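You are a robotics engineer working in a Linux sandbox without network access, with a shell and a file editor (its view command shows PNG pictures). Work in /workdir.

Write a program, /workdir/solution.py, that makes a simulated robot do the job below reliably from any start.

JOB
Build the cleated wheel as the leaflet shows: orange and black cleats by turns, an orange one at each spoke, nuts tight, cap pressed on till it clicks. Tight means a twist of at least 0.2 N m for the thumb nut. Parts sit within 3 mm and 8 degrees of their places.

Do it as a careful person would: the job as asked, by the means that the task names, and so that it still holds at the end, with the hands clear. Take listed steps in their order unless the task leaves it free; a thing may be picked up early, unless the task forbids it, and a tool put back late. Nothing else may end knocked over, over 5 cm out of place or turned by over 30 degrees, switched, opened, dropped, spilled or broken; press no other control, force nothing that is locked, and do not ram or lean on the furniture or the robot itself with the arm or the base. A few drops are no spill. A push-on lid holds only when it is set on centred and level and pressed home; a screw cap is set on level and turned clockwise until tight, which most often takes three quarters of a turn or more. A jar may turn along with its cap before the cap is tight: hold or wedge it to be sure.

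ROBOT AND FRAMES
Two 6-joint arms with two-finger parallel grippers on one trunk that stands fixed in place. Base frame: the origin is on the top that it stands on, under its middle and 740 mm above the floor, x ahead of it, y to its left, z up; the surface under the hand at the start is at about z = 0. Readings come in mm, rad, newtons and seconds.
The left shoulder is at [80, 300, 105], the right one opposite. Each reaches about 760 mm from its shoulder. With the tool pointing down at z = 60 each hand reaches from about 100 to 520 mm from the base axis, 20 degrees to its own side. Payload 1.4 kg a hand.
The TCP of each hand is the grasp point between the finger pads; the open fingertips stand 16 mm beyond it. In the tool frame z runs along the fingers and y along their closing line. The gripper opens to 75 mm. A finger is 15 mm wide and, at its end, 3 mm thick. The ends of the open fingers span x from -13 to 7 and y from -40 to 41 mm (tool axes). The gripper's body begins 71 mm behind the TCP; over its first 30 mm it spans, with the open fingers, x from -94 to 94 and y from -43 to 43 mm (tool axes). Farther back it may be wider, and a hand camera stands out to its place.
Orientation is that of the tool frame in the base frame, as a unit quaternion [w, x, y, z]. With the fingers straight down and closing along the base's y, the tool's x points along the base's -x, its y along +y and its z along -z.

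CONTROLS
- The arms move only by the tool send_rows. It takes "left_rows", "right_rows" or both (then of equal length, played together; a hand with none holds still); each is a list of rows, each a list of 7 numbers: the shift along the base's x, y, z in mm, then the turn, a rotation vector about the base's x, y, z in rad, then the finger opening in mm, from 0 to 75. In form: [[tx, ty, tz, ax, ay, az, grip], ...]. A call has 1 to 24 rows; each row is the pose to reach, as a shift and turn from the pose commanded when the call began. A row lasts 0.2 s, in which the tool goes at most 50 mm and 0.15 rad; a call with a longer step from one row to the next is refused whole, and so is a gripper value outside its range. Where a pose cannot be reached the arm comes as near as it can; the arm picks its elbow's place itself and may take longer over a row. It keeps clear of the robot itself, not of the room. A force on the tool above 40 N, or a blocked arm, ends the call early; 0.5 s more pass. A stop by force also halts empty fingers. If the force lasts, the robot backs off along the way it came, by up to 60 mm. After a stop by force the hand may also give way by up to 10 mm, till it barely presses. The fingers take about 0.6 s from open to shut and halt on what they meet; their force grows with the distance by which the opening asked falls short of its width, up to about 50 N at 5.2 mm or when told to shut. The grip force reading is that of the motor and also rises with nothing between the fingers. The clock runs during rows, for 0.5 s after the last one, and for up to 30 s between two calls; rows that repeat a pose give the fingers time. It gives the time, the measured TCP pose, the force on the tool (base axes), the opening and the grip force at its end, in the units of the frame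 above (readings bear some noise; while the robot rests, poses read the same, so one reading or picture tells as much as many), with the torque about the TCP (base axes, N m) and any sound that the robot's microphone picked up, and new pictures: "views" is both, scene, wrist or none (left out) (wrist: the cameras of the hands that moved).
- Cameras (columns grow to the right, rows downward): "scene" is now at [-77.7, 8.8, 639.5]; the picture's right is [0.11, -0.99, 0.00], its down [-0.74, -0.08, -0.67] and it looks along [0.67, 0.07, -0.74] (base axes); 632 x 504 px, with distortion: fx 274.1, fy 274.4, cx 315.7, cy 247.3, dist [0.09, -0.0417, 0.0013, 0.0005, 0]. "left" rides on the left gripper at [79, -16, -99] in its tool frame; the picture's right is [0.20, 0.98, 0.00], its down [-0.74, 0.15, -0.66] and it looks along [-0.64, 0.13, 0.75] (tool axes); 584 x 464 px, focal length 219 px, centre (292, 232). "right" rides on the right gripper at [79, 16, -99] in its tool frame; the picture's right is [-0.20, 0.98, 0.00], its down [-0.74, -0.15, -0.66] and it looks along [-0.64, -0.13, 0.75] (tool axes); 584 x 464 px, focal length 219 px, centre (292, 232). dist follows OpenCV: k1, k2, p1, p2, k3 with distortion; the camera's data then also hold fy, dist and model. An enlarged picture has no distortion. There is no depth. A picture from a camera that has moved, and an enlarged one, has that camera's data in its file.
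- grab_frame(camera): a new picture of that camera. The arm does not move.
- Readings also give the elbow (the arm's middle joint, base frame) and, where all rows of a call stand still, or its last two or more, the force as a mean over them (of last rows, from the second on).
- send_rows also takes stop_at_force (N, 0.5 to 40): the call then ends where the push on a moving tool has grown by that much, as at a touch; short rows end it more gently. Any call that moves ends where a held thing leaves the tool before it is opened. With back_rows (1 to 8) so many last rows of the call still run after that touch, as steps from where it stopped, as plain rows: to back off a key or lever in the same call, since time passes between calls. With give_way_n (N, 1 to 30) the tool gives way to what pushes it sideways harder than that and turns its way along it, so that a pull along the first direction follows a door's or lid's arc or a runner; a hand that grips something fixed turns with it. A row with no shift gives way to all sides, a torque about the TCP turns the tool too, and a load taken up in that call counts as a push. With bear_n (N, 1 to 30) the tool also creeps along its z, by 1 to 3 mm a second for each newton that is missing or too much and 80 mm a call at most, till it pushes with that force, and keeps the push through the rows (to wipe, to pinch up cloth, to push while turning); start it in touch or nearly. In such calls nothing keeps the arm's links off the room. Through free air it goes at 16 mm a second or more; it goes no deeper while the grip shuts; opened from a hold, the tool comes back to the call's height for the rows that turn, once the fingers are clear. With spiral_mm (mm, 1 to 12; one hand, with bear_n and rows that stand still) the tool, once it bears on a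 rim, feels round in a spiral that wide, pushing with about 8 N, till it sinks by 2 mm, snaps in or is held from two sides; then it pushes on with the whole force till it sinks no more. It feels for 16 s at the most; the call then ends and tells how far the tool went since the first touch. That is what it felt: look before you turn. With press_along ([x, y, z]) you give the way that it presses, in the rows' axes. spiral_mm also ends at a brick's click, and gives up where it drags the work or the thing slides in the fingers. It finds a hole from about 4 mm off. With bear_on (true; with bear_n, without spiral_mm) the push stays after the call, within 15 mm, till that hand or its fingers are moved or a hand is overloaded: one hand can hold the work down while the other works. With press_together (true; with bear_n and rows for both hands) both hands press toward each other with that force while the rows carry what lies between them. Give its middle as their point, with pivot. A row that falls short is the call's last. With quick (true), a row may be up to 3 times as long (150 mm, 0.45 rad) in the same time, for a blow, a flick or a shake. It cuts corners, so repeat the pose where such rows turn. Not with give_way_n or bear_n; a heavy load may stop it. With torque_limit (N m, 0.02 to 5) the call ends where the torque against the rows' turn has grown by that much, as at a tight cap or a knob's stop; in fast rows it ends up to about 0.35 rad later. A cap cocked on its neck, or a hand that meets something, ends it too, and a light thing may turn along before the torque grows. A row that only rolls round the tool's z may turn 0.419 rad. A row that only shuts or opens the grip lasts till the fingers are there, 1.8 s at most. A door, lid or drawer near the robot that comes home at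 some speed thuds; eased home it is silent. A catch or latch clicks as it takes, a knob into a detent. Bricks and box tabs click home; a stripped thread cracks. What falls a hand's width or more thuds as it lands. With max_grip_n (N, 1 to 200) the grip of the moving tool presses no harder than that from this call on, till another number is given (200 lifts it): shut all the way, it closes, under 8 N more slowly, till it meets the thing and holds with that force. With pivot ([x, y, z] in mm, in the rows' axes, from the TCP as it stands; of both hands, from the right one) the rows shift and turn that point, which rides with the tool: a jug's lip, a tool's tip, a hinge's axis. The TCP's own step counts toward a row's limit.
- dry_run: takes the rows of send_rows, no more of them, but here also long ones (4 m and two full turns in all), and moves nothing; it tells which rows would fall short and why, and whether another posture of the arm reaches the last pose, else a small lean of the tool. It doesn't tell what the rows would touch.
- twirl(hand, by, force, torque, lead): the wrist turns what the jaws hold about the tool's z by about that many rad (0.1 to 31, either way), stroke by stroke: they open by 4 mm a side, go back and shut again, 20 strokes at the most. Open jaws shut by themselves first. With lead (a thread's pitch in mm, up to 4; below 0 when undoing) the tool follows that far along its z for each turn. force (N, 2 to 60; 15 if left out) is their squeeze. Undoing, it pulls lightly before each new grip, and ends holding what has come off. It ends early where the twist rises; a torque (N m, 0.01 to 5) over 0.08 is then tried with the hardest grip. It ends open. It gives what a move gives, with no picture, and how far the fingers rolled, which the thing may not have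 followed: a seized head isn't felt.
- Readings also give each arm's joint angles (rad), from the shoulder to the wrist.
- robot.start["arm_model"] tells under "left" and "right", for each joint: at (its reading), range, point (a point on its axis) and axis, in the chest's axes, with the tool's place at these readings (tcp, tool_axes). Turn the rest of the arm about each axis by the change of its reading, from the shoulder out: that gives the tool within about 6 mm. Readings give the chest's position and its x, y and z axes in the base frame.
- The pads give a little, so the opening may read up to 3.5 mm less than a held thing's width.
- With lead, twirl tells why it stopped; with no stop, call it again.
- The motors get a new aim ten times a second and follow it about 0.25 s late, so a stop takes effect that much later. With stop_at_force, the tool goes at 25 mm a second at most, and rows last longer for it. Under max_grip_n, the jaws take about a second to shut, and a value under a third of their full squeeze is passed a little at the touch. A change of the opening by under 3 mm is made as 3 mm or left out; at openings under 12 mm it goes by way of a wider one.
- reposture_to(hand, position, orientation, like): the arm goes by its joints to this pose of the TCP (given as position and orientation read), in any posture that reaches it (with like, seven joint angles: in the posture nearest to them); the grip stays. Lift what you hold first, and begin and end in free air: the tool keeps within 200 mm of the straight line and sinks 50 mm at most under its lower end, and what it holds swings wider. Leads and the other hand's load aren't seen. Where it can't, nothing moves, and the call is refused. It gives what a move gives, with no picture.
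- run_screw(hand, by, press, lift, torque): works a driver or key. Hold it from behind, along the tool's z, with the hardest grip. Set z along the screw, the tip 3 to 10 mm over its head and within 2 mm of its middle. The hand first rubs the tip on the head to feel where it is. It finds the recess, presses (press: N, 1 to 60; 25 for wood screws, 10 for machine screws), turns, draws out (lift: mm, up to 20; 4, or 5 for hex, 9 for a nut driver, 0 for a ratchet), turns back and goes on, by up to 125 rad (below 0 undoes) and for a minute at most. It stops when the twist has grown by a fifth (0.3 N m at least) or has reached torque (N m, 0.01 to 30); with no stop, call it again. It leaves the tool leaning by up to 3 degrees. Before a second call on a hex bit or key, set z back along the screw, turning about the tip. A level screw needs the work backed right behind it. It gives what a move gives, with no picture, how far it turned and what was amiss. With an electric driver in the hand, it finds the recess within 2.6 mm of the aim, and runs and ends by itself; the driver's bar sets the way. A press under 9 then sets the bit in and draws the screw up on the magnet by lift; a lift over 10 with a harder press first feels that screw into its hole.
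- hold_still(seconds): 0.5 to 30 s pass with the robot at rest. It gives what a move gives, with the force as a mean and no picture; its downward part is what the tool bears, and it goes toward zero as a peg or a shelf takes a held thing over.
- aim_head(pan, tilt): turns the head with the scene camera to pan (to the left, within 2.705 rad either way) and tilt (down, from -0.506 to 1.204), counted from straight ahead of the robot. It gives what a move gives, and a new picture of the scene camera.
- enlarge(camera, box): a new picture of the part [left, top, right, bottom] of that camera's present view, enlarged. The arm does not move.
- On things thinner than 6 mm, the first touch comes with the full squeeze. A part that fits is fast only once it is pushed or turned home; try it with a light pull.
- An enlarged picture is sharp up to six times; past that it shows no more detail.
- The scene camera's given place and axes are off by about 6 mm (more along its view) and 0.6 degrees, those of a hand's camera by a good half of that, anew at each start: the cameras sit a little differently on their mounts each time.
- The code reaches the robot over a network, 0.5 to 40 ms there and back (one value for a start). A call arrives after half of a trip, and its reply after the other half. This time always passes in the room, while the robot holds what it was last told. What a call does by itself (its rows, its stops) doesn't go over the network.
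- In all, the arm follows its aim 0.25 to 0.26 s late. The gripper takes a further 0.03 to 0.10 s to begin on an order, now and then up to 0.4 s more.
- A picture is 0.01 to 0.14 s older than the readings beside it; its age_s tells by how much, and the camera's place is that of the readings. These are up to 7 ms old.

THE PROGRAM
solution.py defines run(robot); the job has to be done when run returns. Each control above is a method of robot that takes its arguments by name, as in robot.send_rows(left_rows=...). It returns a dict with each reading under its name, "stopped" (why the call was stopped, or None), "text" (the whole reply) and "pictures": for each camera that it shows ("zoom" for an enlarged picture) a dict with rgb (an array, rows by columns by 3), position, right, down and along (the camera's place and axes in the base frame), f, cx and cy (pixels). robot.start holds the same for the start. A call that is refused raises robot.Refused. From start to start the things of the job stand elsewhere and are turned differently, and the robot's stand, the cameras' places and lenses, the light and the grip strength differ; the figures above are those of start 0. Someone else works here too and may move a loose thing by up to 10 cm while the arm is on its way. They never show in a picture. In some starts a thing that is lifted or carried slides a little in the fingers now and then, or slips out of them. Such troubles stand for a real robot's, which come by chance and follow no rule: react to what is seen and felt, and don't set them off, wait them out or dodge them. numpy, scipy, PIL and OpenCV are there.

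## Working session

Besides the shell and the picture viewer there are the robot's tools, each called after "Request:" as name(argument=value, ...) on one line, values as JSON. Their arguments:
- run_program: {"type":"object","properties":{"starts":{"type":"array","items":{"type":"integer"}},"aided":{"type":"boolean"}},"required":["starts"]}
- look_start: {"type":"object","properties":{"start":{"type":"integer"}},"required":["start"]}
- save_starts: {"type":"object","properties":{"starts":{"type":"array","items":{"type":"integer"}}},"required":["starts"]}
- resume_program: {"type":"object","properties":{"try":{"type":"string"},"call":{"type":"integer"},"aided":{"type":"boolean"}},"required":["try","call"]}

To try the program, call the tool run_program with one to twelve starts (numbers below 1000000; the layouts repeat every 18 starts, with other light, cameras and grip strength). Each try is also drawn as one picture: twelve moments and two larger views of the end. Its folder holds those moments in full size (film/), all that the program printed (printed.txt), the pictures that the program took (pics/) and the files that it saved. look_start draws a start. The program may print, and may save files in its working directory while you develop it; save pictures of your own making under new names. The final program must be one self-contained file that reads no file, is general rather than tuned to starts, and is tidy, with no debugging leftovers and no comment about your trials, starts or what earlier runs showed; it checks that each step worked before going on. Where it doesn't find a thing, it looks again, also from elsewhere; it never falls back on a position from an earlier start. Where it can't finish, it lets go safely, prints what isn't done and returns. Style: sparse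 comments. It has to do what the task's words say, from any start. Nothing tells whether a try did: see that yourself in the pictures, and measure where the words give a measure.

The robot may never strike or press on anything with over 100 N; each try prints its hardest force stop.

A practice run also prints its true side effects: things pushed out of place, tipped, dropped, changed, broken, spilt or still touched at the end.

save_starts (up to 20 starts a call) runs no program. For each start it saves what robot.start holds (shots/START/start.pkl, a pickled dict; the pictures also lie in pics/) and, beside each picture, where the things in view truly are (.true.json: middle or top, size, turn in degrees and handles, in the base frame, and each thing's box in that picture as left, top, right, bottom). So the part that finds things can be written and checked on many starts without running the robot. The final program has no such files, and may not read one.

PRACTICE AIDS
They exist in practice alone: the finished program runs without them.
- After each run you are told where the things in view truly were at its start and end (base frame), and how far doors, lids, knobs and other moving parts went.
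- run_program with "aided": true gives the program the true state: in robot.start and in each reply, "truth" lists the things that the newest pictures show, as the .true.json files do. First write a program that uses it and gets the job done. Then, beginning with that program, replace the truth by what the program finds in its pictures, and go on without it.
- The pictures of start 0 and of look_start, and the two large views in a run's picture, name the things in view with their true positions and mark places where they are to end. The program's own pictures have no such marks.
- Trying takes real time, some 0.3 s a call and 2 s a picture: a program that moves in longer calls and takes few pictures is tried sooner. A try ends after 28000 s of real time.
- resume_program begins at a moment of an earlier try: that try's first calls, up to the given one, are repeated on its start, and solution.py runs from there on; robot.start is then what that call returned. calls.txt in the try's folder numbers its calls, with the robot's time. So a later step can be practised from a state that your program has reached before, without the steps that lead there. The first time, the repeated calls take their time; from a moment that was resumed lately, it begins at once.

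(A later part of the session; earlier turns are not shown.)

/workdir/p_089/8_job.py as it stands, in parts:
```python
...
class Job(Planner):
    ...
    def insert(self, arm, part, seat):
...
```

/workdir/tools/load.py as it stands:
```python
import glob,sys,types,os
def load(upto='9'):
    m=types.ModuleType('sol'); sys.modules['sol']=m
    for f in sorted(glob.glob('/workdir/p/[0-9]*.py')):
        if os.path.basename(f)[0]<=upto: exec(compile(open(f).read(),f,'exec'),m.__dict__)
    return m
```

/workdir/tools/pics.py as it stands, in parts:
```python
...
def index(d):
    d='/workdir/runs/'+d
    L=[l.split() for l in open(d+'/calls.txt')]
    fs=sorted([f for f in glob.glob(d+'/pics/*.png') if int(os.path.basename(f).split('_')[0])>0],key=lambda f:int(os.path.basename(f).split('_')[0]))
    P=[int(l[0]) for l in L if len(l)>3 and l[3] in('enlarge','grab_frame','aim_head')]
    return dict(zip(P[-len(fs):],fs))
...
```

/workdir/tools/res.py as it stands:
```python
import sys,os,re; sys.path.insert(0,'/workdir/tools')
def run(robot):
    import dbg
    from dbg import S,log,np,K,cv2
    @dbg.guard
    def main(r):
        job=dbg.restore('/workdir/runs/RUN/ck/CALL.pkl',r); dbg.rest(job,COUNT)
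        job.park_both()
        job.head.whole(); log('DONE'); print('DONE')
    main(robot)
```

View /workdir/runs/089_start318/film.png

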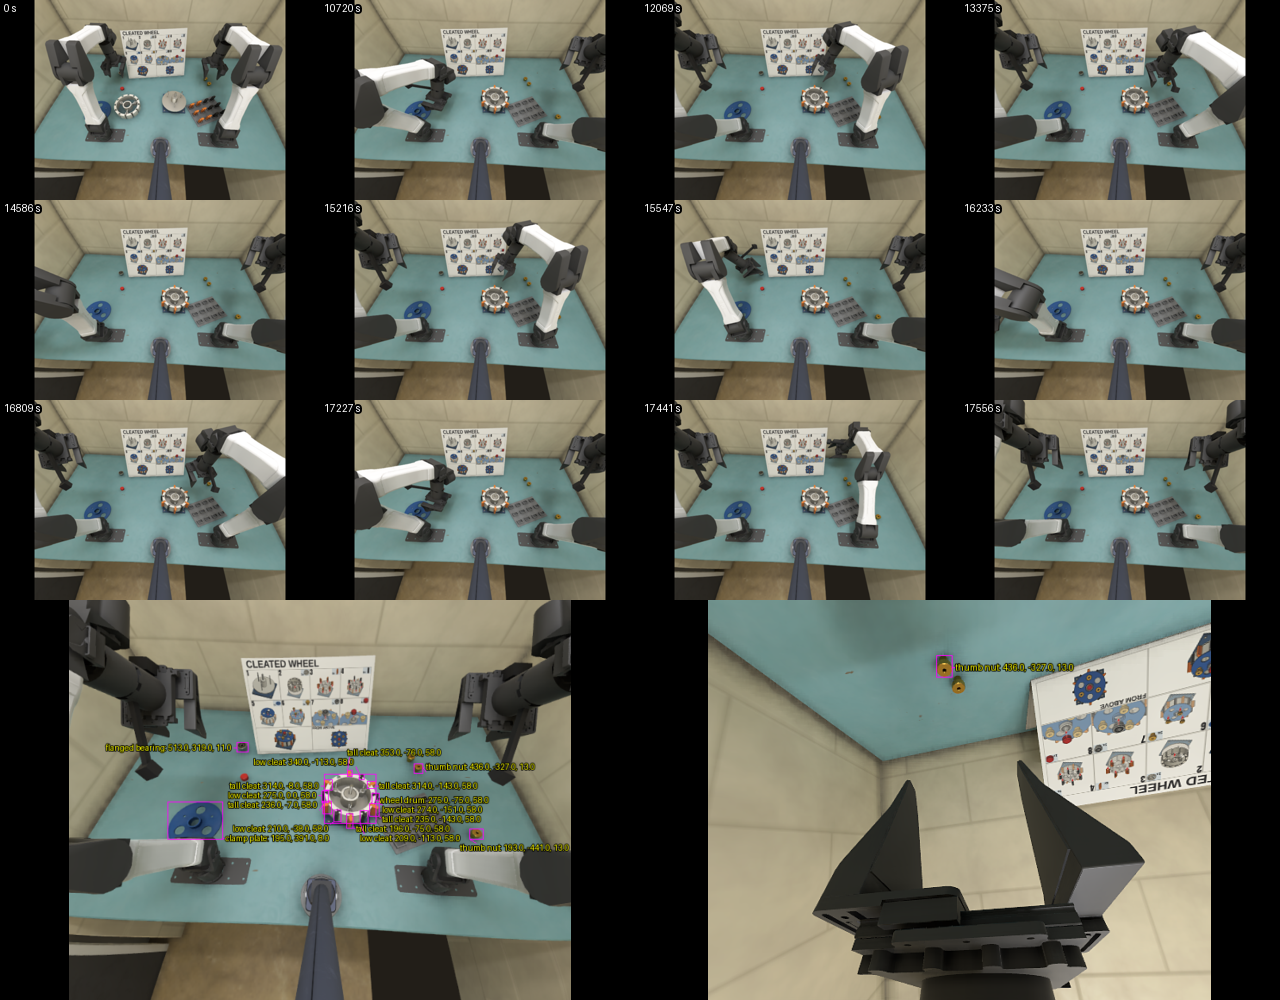

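```bash
cd /workdir && head -5 runs/089_start318/calls.txt | cut -c1-300; grep -n -i -E "stop|thud|left the|slip|sound" runs/089_start318/calls.txt | head -20 | cut -c1-300; cat tools/pics.py; cat tmp/sheet.py; cat tools/mkres.sh; cat tools/full.py
```

```text
1 2.0 s enlarge
2 2.2 s enlarge
3 2.4 s enlarge
4 2.5 s dry_run
5 4.7 s send_rows
import glob,os,json,numpy as np
from PIL import Image
def index(d):
    d='/workdir/runs/'+d
    L=[l.split() for l in open(d+'/calls.txt')]
    fs=sorted([f for f in glob.glob(d+'/pics/*.png') if int(os.path.basename(f).split('_')[0])>0],key=lambda f:int(os.path.basename(f).split('_')[0]))
    P=[int(l[0]) for l in L if len(l)>3 and l[3] in('enlarge','grab_frame','aim_head')]
    return dict(zip(P[-len(fs):],fs))
def picture(f):
    p=json.load(open(f[:-4]+'.json')); p['rgb']=np.array(Image.open(f).convert('RGB')); return p
import sys,glob,os,cv2,numpy as np
d,a,b=sys.argv[1],int(sys.argv[2]),int(sys.argv[3])
fs=sorted([f for f in glob.glob(f'/workdir/runs/{d}/pics/*.png') if a<=int(os.path.basename(f).split('_')[0])<=b],key=lambda f:int(os.path.basename(f).split('_')[0]))
ims=[]
for f in fs:
    im=cv2.resize(cv2.imread(f),(260,206),interpolation=cv2.INTER_AREA); cv2.putText(im,os.path.basename(f)[:-4],(3,14),0,0.5,(0,255,255),1); ims.append(im)
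c=6; ims+=[ims[0]*0]*(-len(ims)%c)
cv2.imwrite('/workdir/tmp/a.png',np.vstack([np.hstack(ims[k:k+c]) for k in range(0,len(ims),c)])); print(len(fs))
#!/bin/bash
sed "s/RUN/$1/; s/CALL/$2/; s/COUNT/${3:-99}/" /workdir/tools/res.py > /workdir/solution.py
import sys; sys.path.insert(0,'/workdir/tools')
def run(robot):
    import dbg
    @dbg.guard
    def main(r):
        dbg.S.run(r); dbg.log('DONE')
    main(robot)
```

```bash
cd /workdir && ls runs/089_start318/pics | wc -l; ls runs/089_start318/pics | sort -n | sed -n '1,10p;$p'; python3 - <<'E'
import numpy as np
L=[l.split() for l in open('/workdir/runs/089_start318/calls.txt')]
t=np.array([float(l[1]) for l in L]); 
d=np.diff(t)
print([(i+2,round(x),L[i+1][3],t[i+1]) for i,x in enumerate(d) if x>12][:20])
print([(l[0],l[1]) for l in L if l[3]=='grab_frame'][:20])
E
cat tools/res.py; cat tools/dbg.py
```

```text
7076
000_left.json
000_left.png
000_right.json
000_right.png
000_scene.json
000_scene.png
001_zoom.json
001_zoom.png
002_zoom.json
002_zoom.png
10804_zoom.png
[]
[('8', '6.8'), ('9', '8.7'), ('50', '61.8'), ('454', '369.7'), ('573', '532.6'), ('938', '807.2'), ('993', '885.8'), ('1071', '994.9'), ('1094', '1029.9'), ('1143', '1108.2'), ('1207', '1231.9'), ('1274', '1361.5'), ('1275', '1361.6'), ('1343', '1489.7'), ('1344', '1489.8'), ('1381', '1559.5'), ('1411', '1607.0'), ('1462', '1682.0'), ('1463', '1682.1'), ('1469', '1690.0')]
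import sys,os,re; sys.path.insert(0,'/workdir/tools')
def run(robot):
    import dbg
    from dbg import S,log,np,K,cv2
    @dbg.guard
    def main(r):
        job=dbg.restore('/workdir/runs/RUN/ck/CALL.pkl',r); dbg.rest(job,COUNT)
        job.park_both()
        job.head.whole(); log('DONE'); print('DONE')
    main(robot)
"""dev hooks: logging, overlays, checkpoints"""
import sys,time,pickle,os,traceback
sys.path.insert(0,'/workdir/tools')
from load import load
S=load()
import numpy as np,cv2
np.set_printoptions(precision=2,suppress=True,linewidth=200)
S.Part.tries=0
K=np.array([1,1,1,1e3,1e3,1e3])
class St: n=0; pic=0; truth=[]; t0=time.process_time(); last=None; rows=[]; m=[]
def log(*a):
    with open('log.txt','a') as f: print(f'[{St.n}]',*a,file=f)
class Rob:
    def __init__(s,r): s.r=r; s.start=r.start; s.Refused=r.Refused
    def __getattr__(s,name):
        f=getattr(s.r,name)
        def call(**k):
            St.n+=1
            r=f(**k)
            if r.get('truth'): St.truth=r['truth']
            x=[l for l in r['text'].split('\n') if l and not l.startswith(('left_','right_','time_s','chest','head pan','stops so far')) and 'joints allow' not in l and 'of its own' not in l]
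            if x and name not in('enlarge','grab_frame') and 'every row' not in x[0]: log(name,x,r.get('stopped'))
            return r
        return call
def wrap(cls,name,after=None,before=None):
    f=getattr(cls,name)
    def g(s,*a,**k):
        if before: before(s,*a,**k)
        r=f(s,*a,**k)
        if after: after(s,r,*a,**k)
        return r
    setattr(cls,name,g)
def fit_after(v,r,edges,T,x,prior,w): St.last=(edges,T@S.twist(r[0]),r[2])
wrap(S.View,'fit',fit_after)
def overlay(view,tag):
    edges,T,sup=St.last
    im=view.rgb.clip(0,255).astype('u1').copy()
    for p,a in zip(view.pixel(S.apply(T,edges[:,:3])),sup):
        cv2.circle(im,tuple(int(v) for v in np.clip(np.round(p*16),-1e6,1e6)),16,(0,255,0) if a>.3 else (255,0,255),-1,cv2.LINE_AA,4)
    os.makedirs('ov',exist_ok=True); St.pic+=1
    cv2.imwrite(f'ov/{St.pic:03d}.jpg',im[...,::-1],[1,88])
def xyz(T): return np.r_[T[:3,3],np.degrees(np.arctan2(T[1,0],T[0,0])),np.degrees(np.arccos(min(1,T[2,2])))].round(1)
def match_after(s,r,view,eye,part,loose=None):
    if r[1] is None: log('  match',eye.name,part.shape.name,'hidden'); return
    overlay(view,''); T,x,info,prior=r[1][:4]
    St.m.append(dict(k=St.pic,n=St.n,eye=eye.name,name=part.shape.name,T=T,x=x,info=info,f=view.f,c=view.centre,given=view.given,gain=view.gain,cam=eye.at(),held=isinstance(part.parent,S.Arm),sup=r[0],q={a.name:(a.q,a.play) for a in s.arms},fingers=[a.at()@F for a in s.arms for F in a.fingers()]))
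    log(f'  match#{St.pic}',eye.name,part.shape.name,'loose'*(loose is not None),f'sup {r[0]:.2f} col {s.coloured:.2f} n {len(St.last[0])} chi {x@prior@x:.1f}',(x*K).round(1))
wrap(S.Scene,'match',match_after)
def fing_after(s,r,arm,view): overlay(view,''); log(f'fingers#{St.pic}',arm.name,St.last[2].mean().round(2),s.belief.x[arm.eye.block]*K)
wrap(S.Scene,'measure_fingers',fing_after)
wrap(S.Scene,'find',lambda s,r,part,eye,view:log('find',part.shape.name,eye.name,r,xyz(part.at())))
def follow_before(s,w,*a,**k): St.q0=s.joints(); St.sag=s.sag.copy()
def follow_after(s,r,w,speed=200,push=None,**k):
    free=push is None
    T=s.chain(np.array(w[-1]))[-1]; A=s.chain(s.joints())[-1]
    St.rows.append((St.n,s.name,St.q0,np.array(w),s.joints(),s.solve(s.aim)[0],s.q,St.sag,free,s.reading('contact_force'),s.reading('moment')))
    log('  move',s.name,len(w),T[:3,3].round(0),'err',(A-T)[:3,3].round(1),((s.joints()-w[-1])*1e3).round(0),'F',s.reading('contact_force'))
wrap(S.Arm,'follow',follow_after,follow_before)
SH={v.name:v for v in vars(S).values() if isinstance(v,S.Shape)}
def save(job,name):
    class P(pickle.Pickler):
        def persistent_id(s,o):
            if isinstance(o,S.Shape): return o.name
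            if isinstance(o,Rob) or o is job.troubles: return 'ROB'
    for e in [job.head]+[a.eye for a in job.arms]:
        v=e.first; v.rgb=v.tone=None; v.blurs={}; v.maps={}; v.masks={}
    os.makedirs('ck',exist_ok=True)
    with open(f'ck/{St.n}.pkl','wb') as f: P(f).dump((job,St.n))
    log('CHECKPOINT',name,St.n,f'cpu {time.process_time()-St.t0:.0f}')
def restore(path,rob):
    class U(pickle.Unpickler):
        def persistent_load(s,i): return rob if i=='ROB' else SH[i]
    job,St.n=U(open(path,'rb')).load(); job.troubles=(S.Trouble,rob.Refused); return job
def guard(f):
    def run(robot):
        try: f(Rob(robot))
        except Exception: log(traceback.format_exc()); print(traceback.format_exc()[-250:])
        pickle.dump(St.rows,open('rows.pkl','wb')); pickle.dump(St.m,open('m.pkl','wb')); log(f'cpu {time.process_time()-St.t0:.0f}')
    return run
S.Arm.note=S.Job.note=lambda s,*a:log(*a)
wrap(S.Arm,'grip',lambda s,r,*a,**k:log('  grip',s.name,a,s.reading('opening'),s.reading('grip_force')))
def hull(job,shape,shots,point,radius,merit,support,T):
    from numpy.linalg import inv
    ims=[]
    for shot in shots[-5:]:
        im=np.ascontiguousarray(np.clip(shot.view.rgb*1.2,0,255).astype('u1'))
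        eye=(inv(T)@shot.camera)[:3,3]; e=shape.samples(eye); e=e[~shape.hides(e[:,:3],eye)]
        for p in shot.view.pixel(S.apply(inv(shot.camera)@T,e[:,:3])): cv2.circle(im,tuple(int(v) for v in np.clip(np.round(p*16),-1e6,1e6)),16,(0,255,0),-1,cv2.LINE_AA,4)
        ims.append(cv2.resize(im,(292,232),interpolation=cv2.INTER_AREA))
    os.makedirs('hull',exist_ok=True); cv2.imwrite(f'hull/{St.n}.jpg',np.hstack(ims)[...,::-1])
    log('HULL',shape.name,len(shots),point.round(),radius,f'merit {merit:.2f} sup {support:.2f}',S.apply(T,shape.middle)[0].round())
S.Job.note=lambda s,*a:save(s,'') if a[0]=='CK' else hull(s,*a[1:]) if a[0]=='HULL' else log(*a)

wrap(S.Workspace,'locate',lambda s,r,part,p,radius:log('LOCATE',part.shape.name,p.round(),part.found,part.middle().round(1),part.at()[:3,2].round(2)))
def rest(job,count=99):
    """goes on from a checkpoint"""
    for parts,seats in job.steps():
        done=[p for p in parts if p.seat]
        for p in parts: p.done=bool(p.seat)
        seats=[s for s in seats if not any(np.allclose(s.local,p.seat.local) for p in done)]
        while seats:
            count-=1
            if count<0: return
            part,seat=job.install([p for p in parts if not p.done],seats); seats.remove(seat); part.done=True; job.note('CK')
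wrap(S.Job,'fetch',None,lambda s,part,seat:part.lost and part.tries<2 and save(s,'FALLEN'))
```

```bash
cd /workdir && python3 - <<'E'
import sys; sys.path.insert(0,'tools')
from pics import index
ix=index('089_start318')
print([(k,v.split('/')[-1]) for k,v in ix.items() if 880<=k<=945])
E
sed -n '895,940p' runs/089_start318/calls.txt | tr '\n' ';'
```

```text
[(926, '977_zoom.png'), (928, '979_zoom.png'), (938, '989_scene.png'), (939, '990_zoom.png'), (945, '996_zoom.png')]
895 790.1 s dry_run;896 790.1 s dry_run;897 790.2 s dry_run;898 790.2 s dry_run;899 790.2 s dry_run;900 790.2 s dry_run;901 790.3 s dry_run;902 790.3 s dry_run;903 790.3 s dry_run;904 790.3 s dry_run;905 790.4 s dry_run;906 790.4 s dry_run;907 790.4 s dry_run;908 790.4 s dry_run;909 790.4 s dry_run;910 790.4 s dry_run;911 790.4 s dry_run;912 790.5 s dry_run;913 790.5 s dry_run;914 790.5 s dry_run;915 790.5 s dry_run;916 790.5 s dry_run;917 790.6 s dry_run;918 790.6 s dry_run;919 790.6 s dry_run;920 790.6 s dry_run;921 790.6 s dry_run;922 790.6 s dry_run;923 790.7 s dry_run;924 790.9 s dry_run;925 794.4 s send_rows;926 794.4 s enlarge;927 795.9 s send_rows;928 795.9 s enlarge;929 797.3 s send_rows;930 799.7 s send_rows;931 800.8 s send_rows;932 800.8 s dry_run;933 802.5 s send_rows;934 802.7 s dry_run;935 805.6 s send_rows;936 805.6 s dry_run;937 807.2 s send_rows;938 807.2 s grab_frame;939 807.4 s enlarge;940 807.7 s dry_run;
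```

```bash
cd /workdir && python3 tmp/sheet.py 089_start318 700 1000; awk '$1>=600 && $1<=925 {print $4}' runs/089_start318/calls.txt | uniq -c | awk '{printf "%s*%s ",$2,$1}' | sed 's/send_rows/S/g; s/dry_run/D/g; s/enlarge/E/g'
```

```text
83
D*1 S*2 E*1 D*4 S*2 E*1 S*1 E*1 S*1 E*1 S*1 D*1 S*1 E*1 D*1 S*2 E*3 S*1 E*2 S*1 E*3 S*7 E*2 S*8 E*2 S*2 E*2 S*1 E*3 S*1 E*3 S*6 E*2 S*2 E*3 S*2 E*3 D*1 S*1 D*4 S*1 E*2 S*1 E*1 S*1 E*1 S*4 D*1 S*1 E*1 D*1 S*2 D*1 S*1 E*2 S*1 E*2 S*1 E*2 S*13 E*2 S*9 E*2 S*2 E*2 S*2 E*3 D*4 S*1 E*2 S*1 E*1 S*1 E*1 S*1 D*1 S*1 E*1 D*1 S*1 E*3 S*1 E*2 S*1 E*3 S*11 E*2 S*2 E*3 S*2 E*3 D*4 S*1 E*2 S*1 E*1 S*1 E*1 S*1 D*1 S*1 E*1 D*1 S*1 E*3 S*1 E*2 S*1 E*3 S*12 E*2 S*2 E*2 S*2 E*3 D*14 S*1 E*1 S*1 reposture_to*1 S*1 D*1 S*1 D*55 S*1 
```

View /workdir/tmp/a.png

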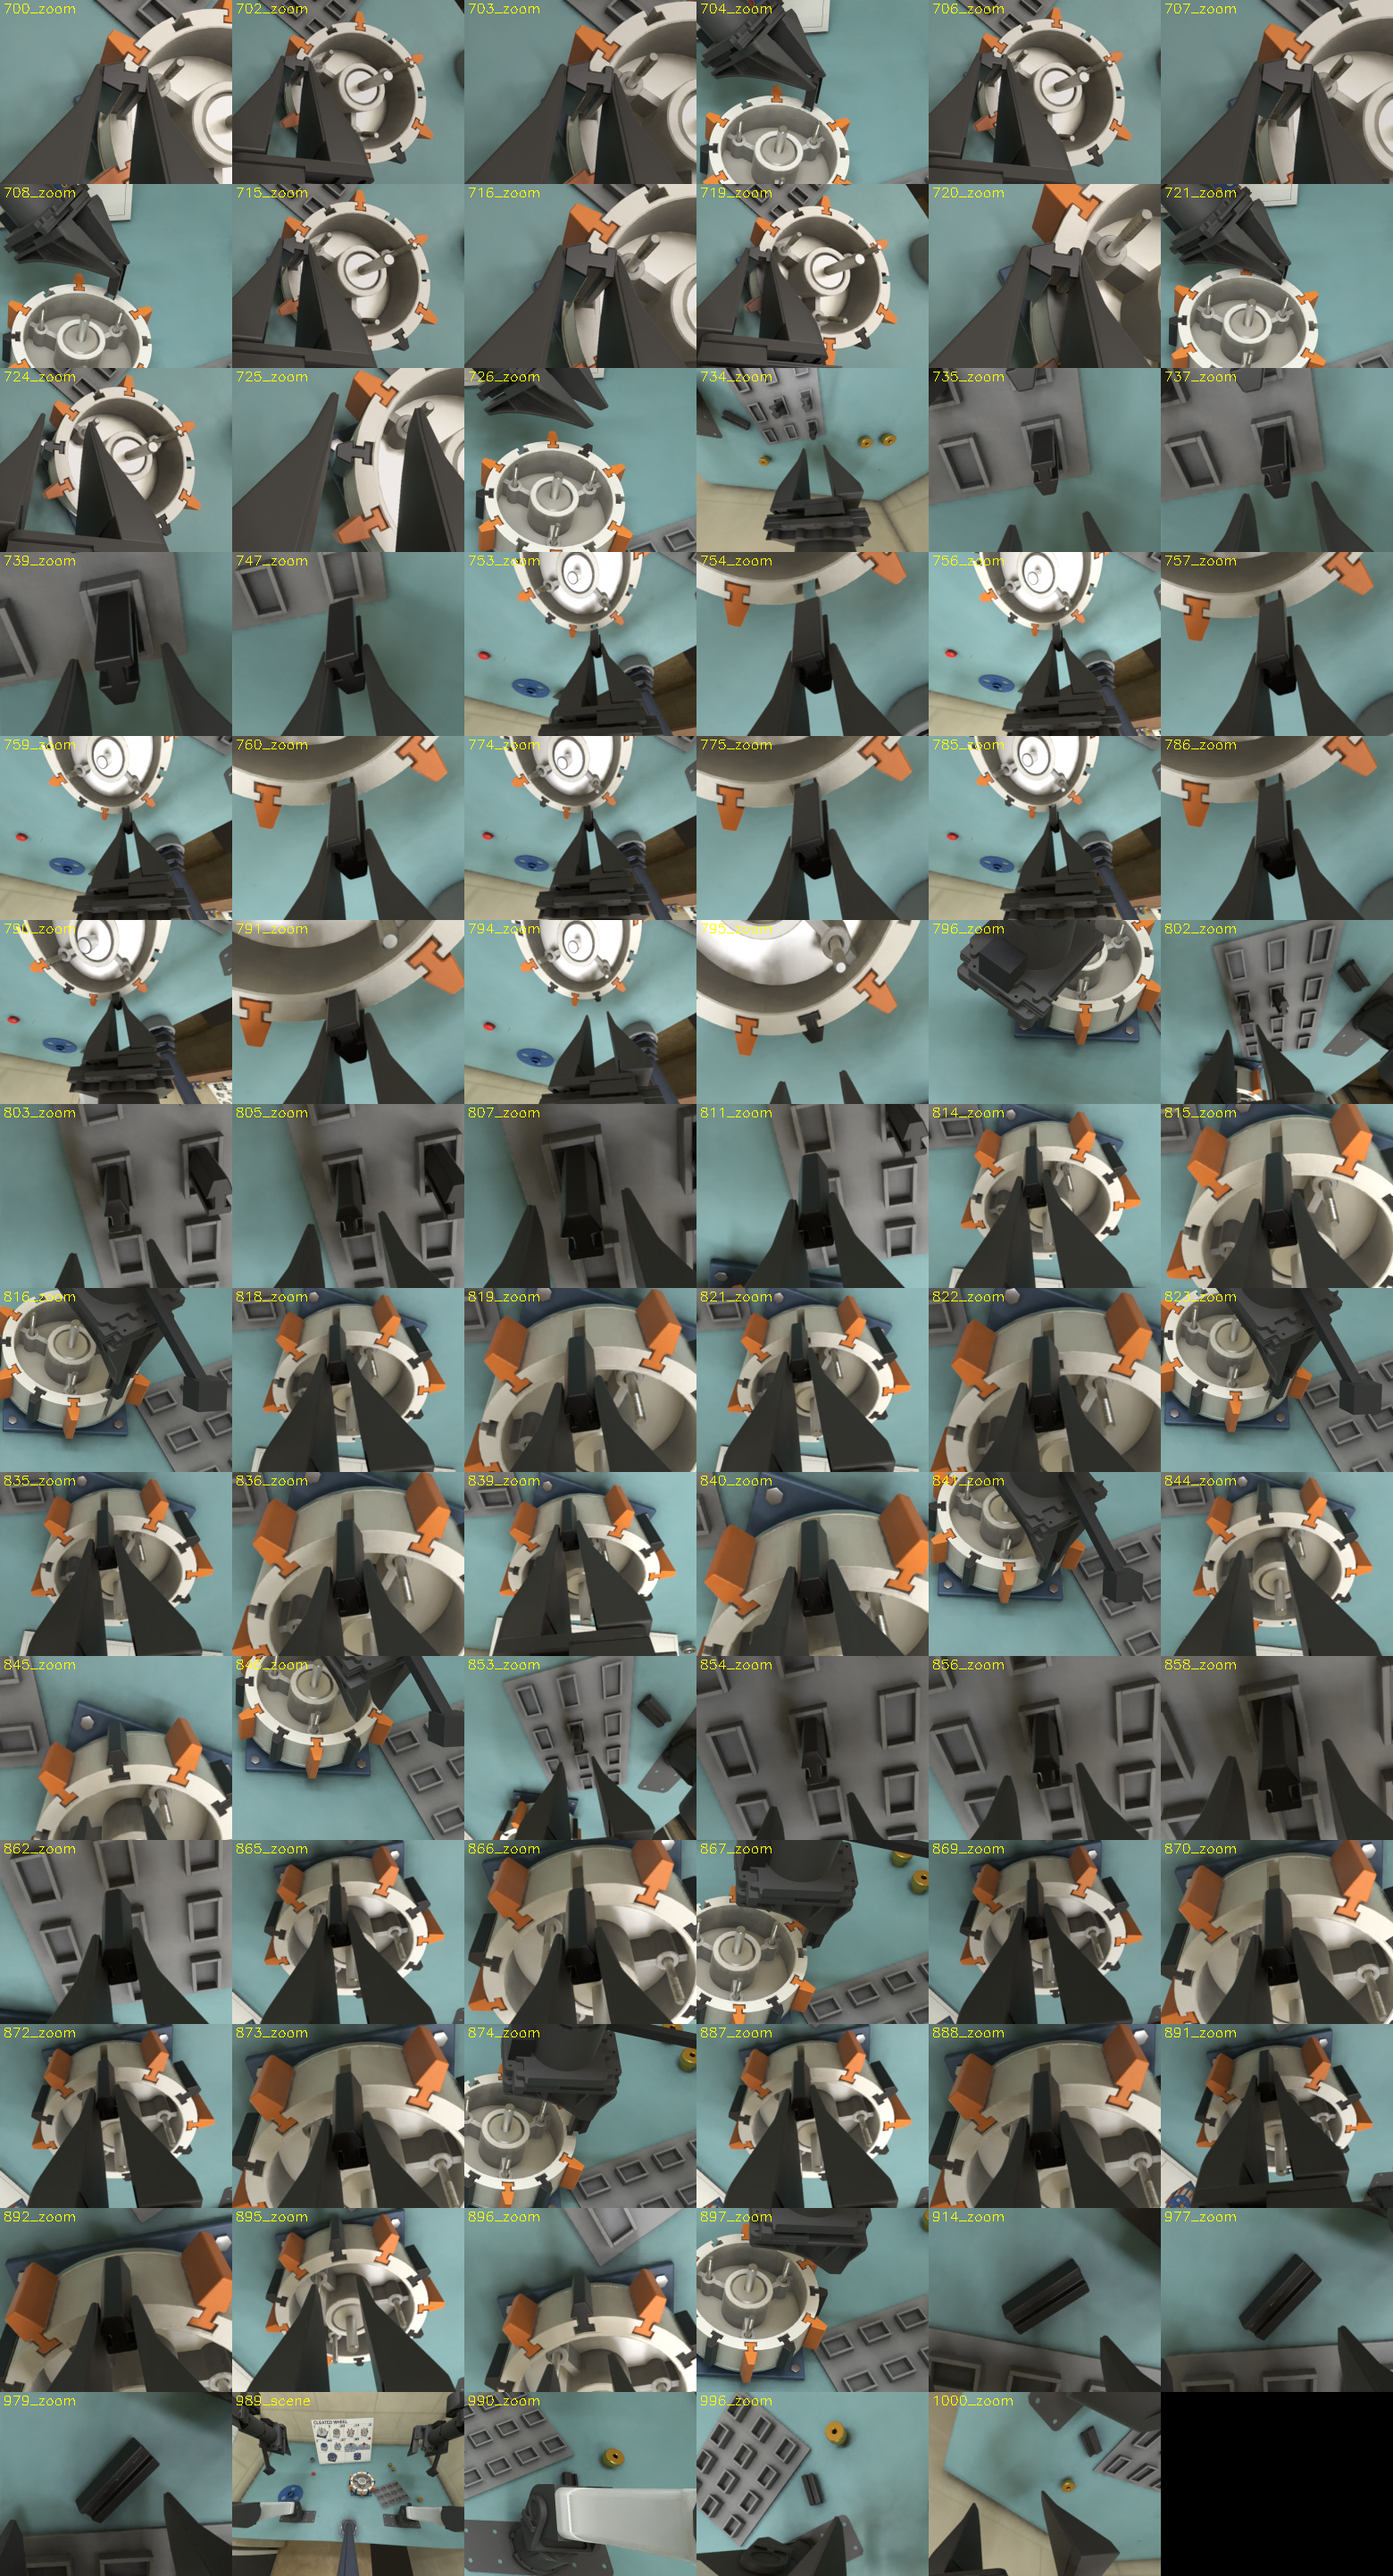

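```bash
cd /workdir && python3 tmp/sheet.py 089_start318 1001 1215
```

```text
59
```

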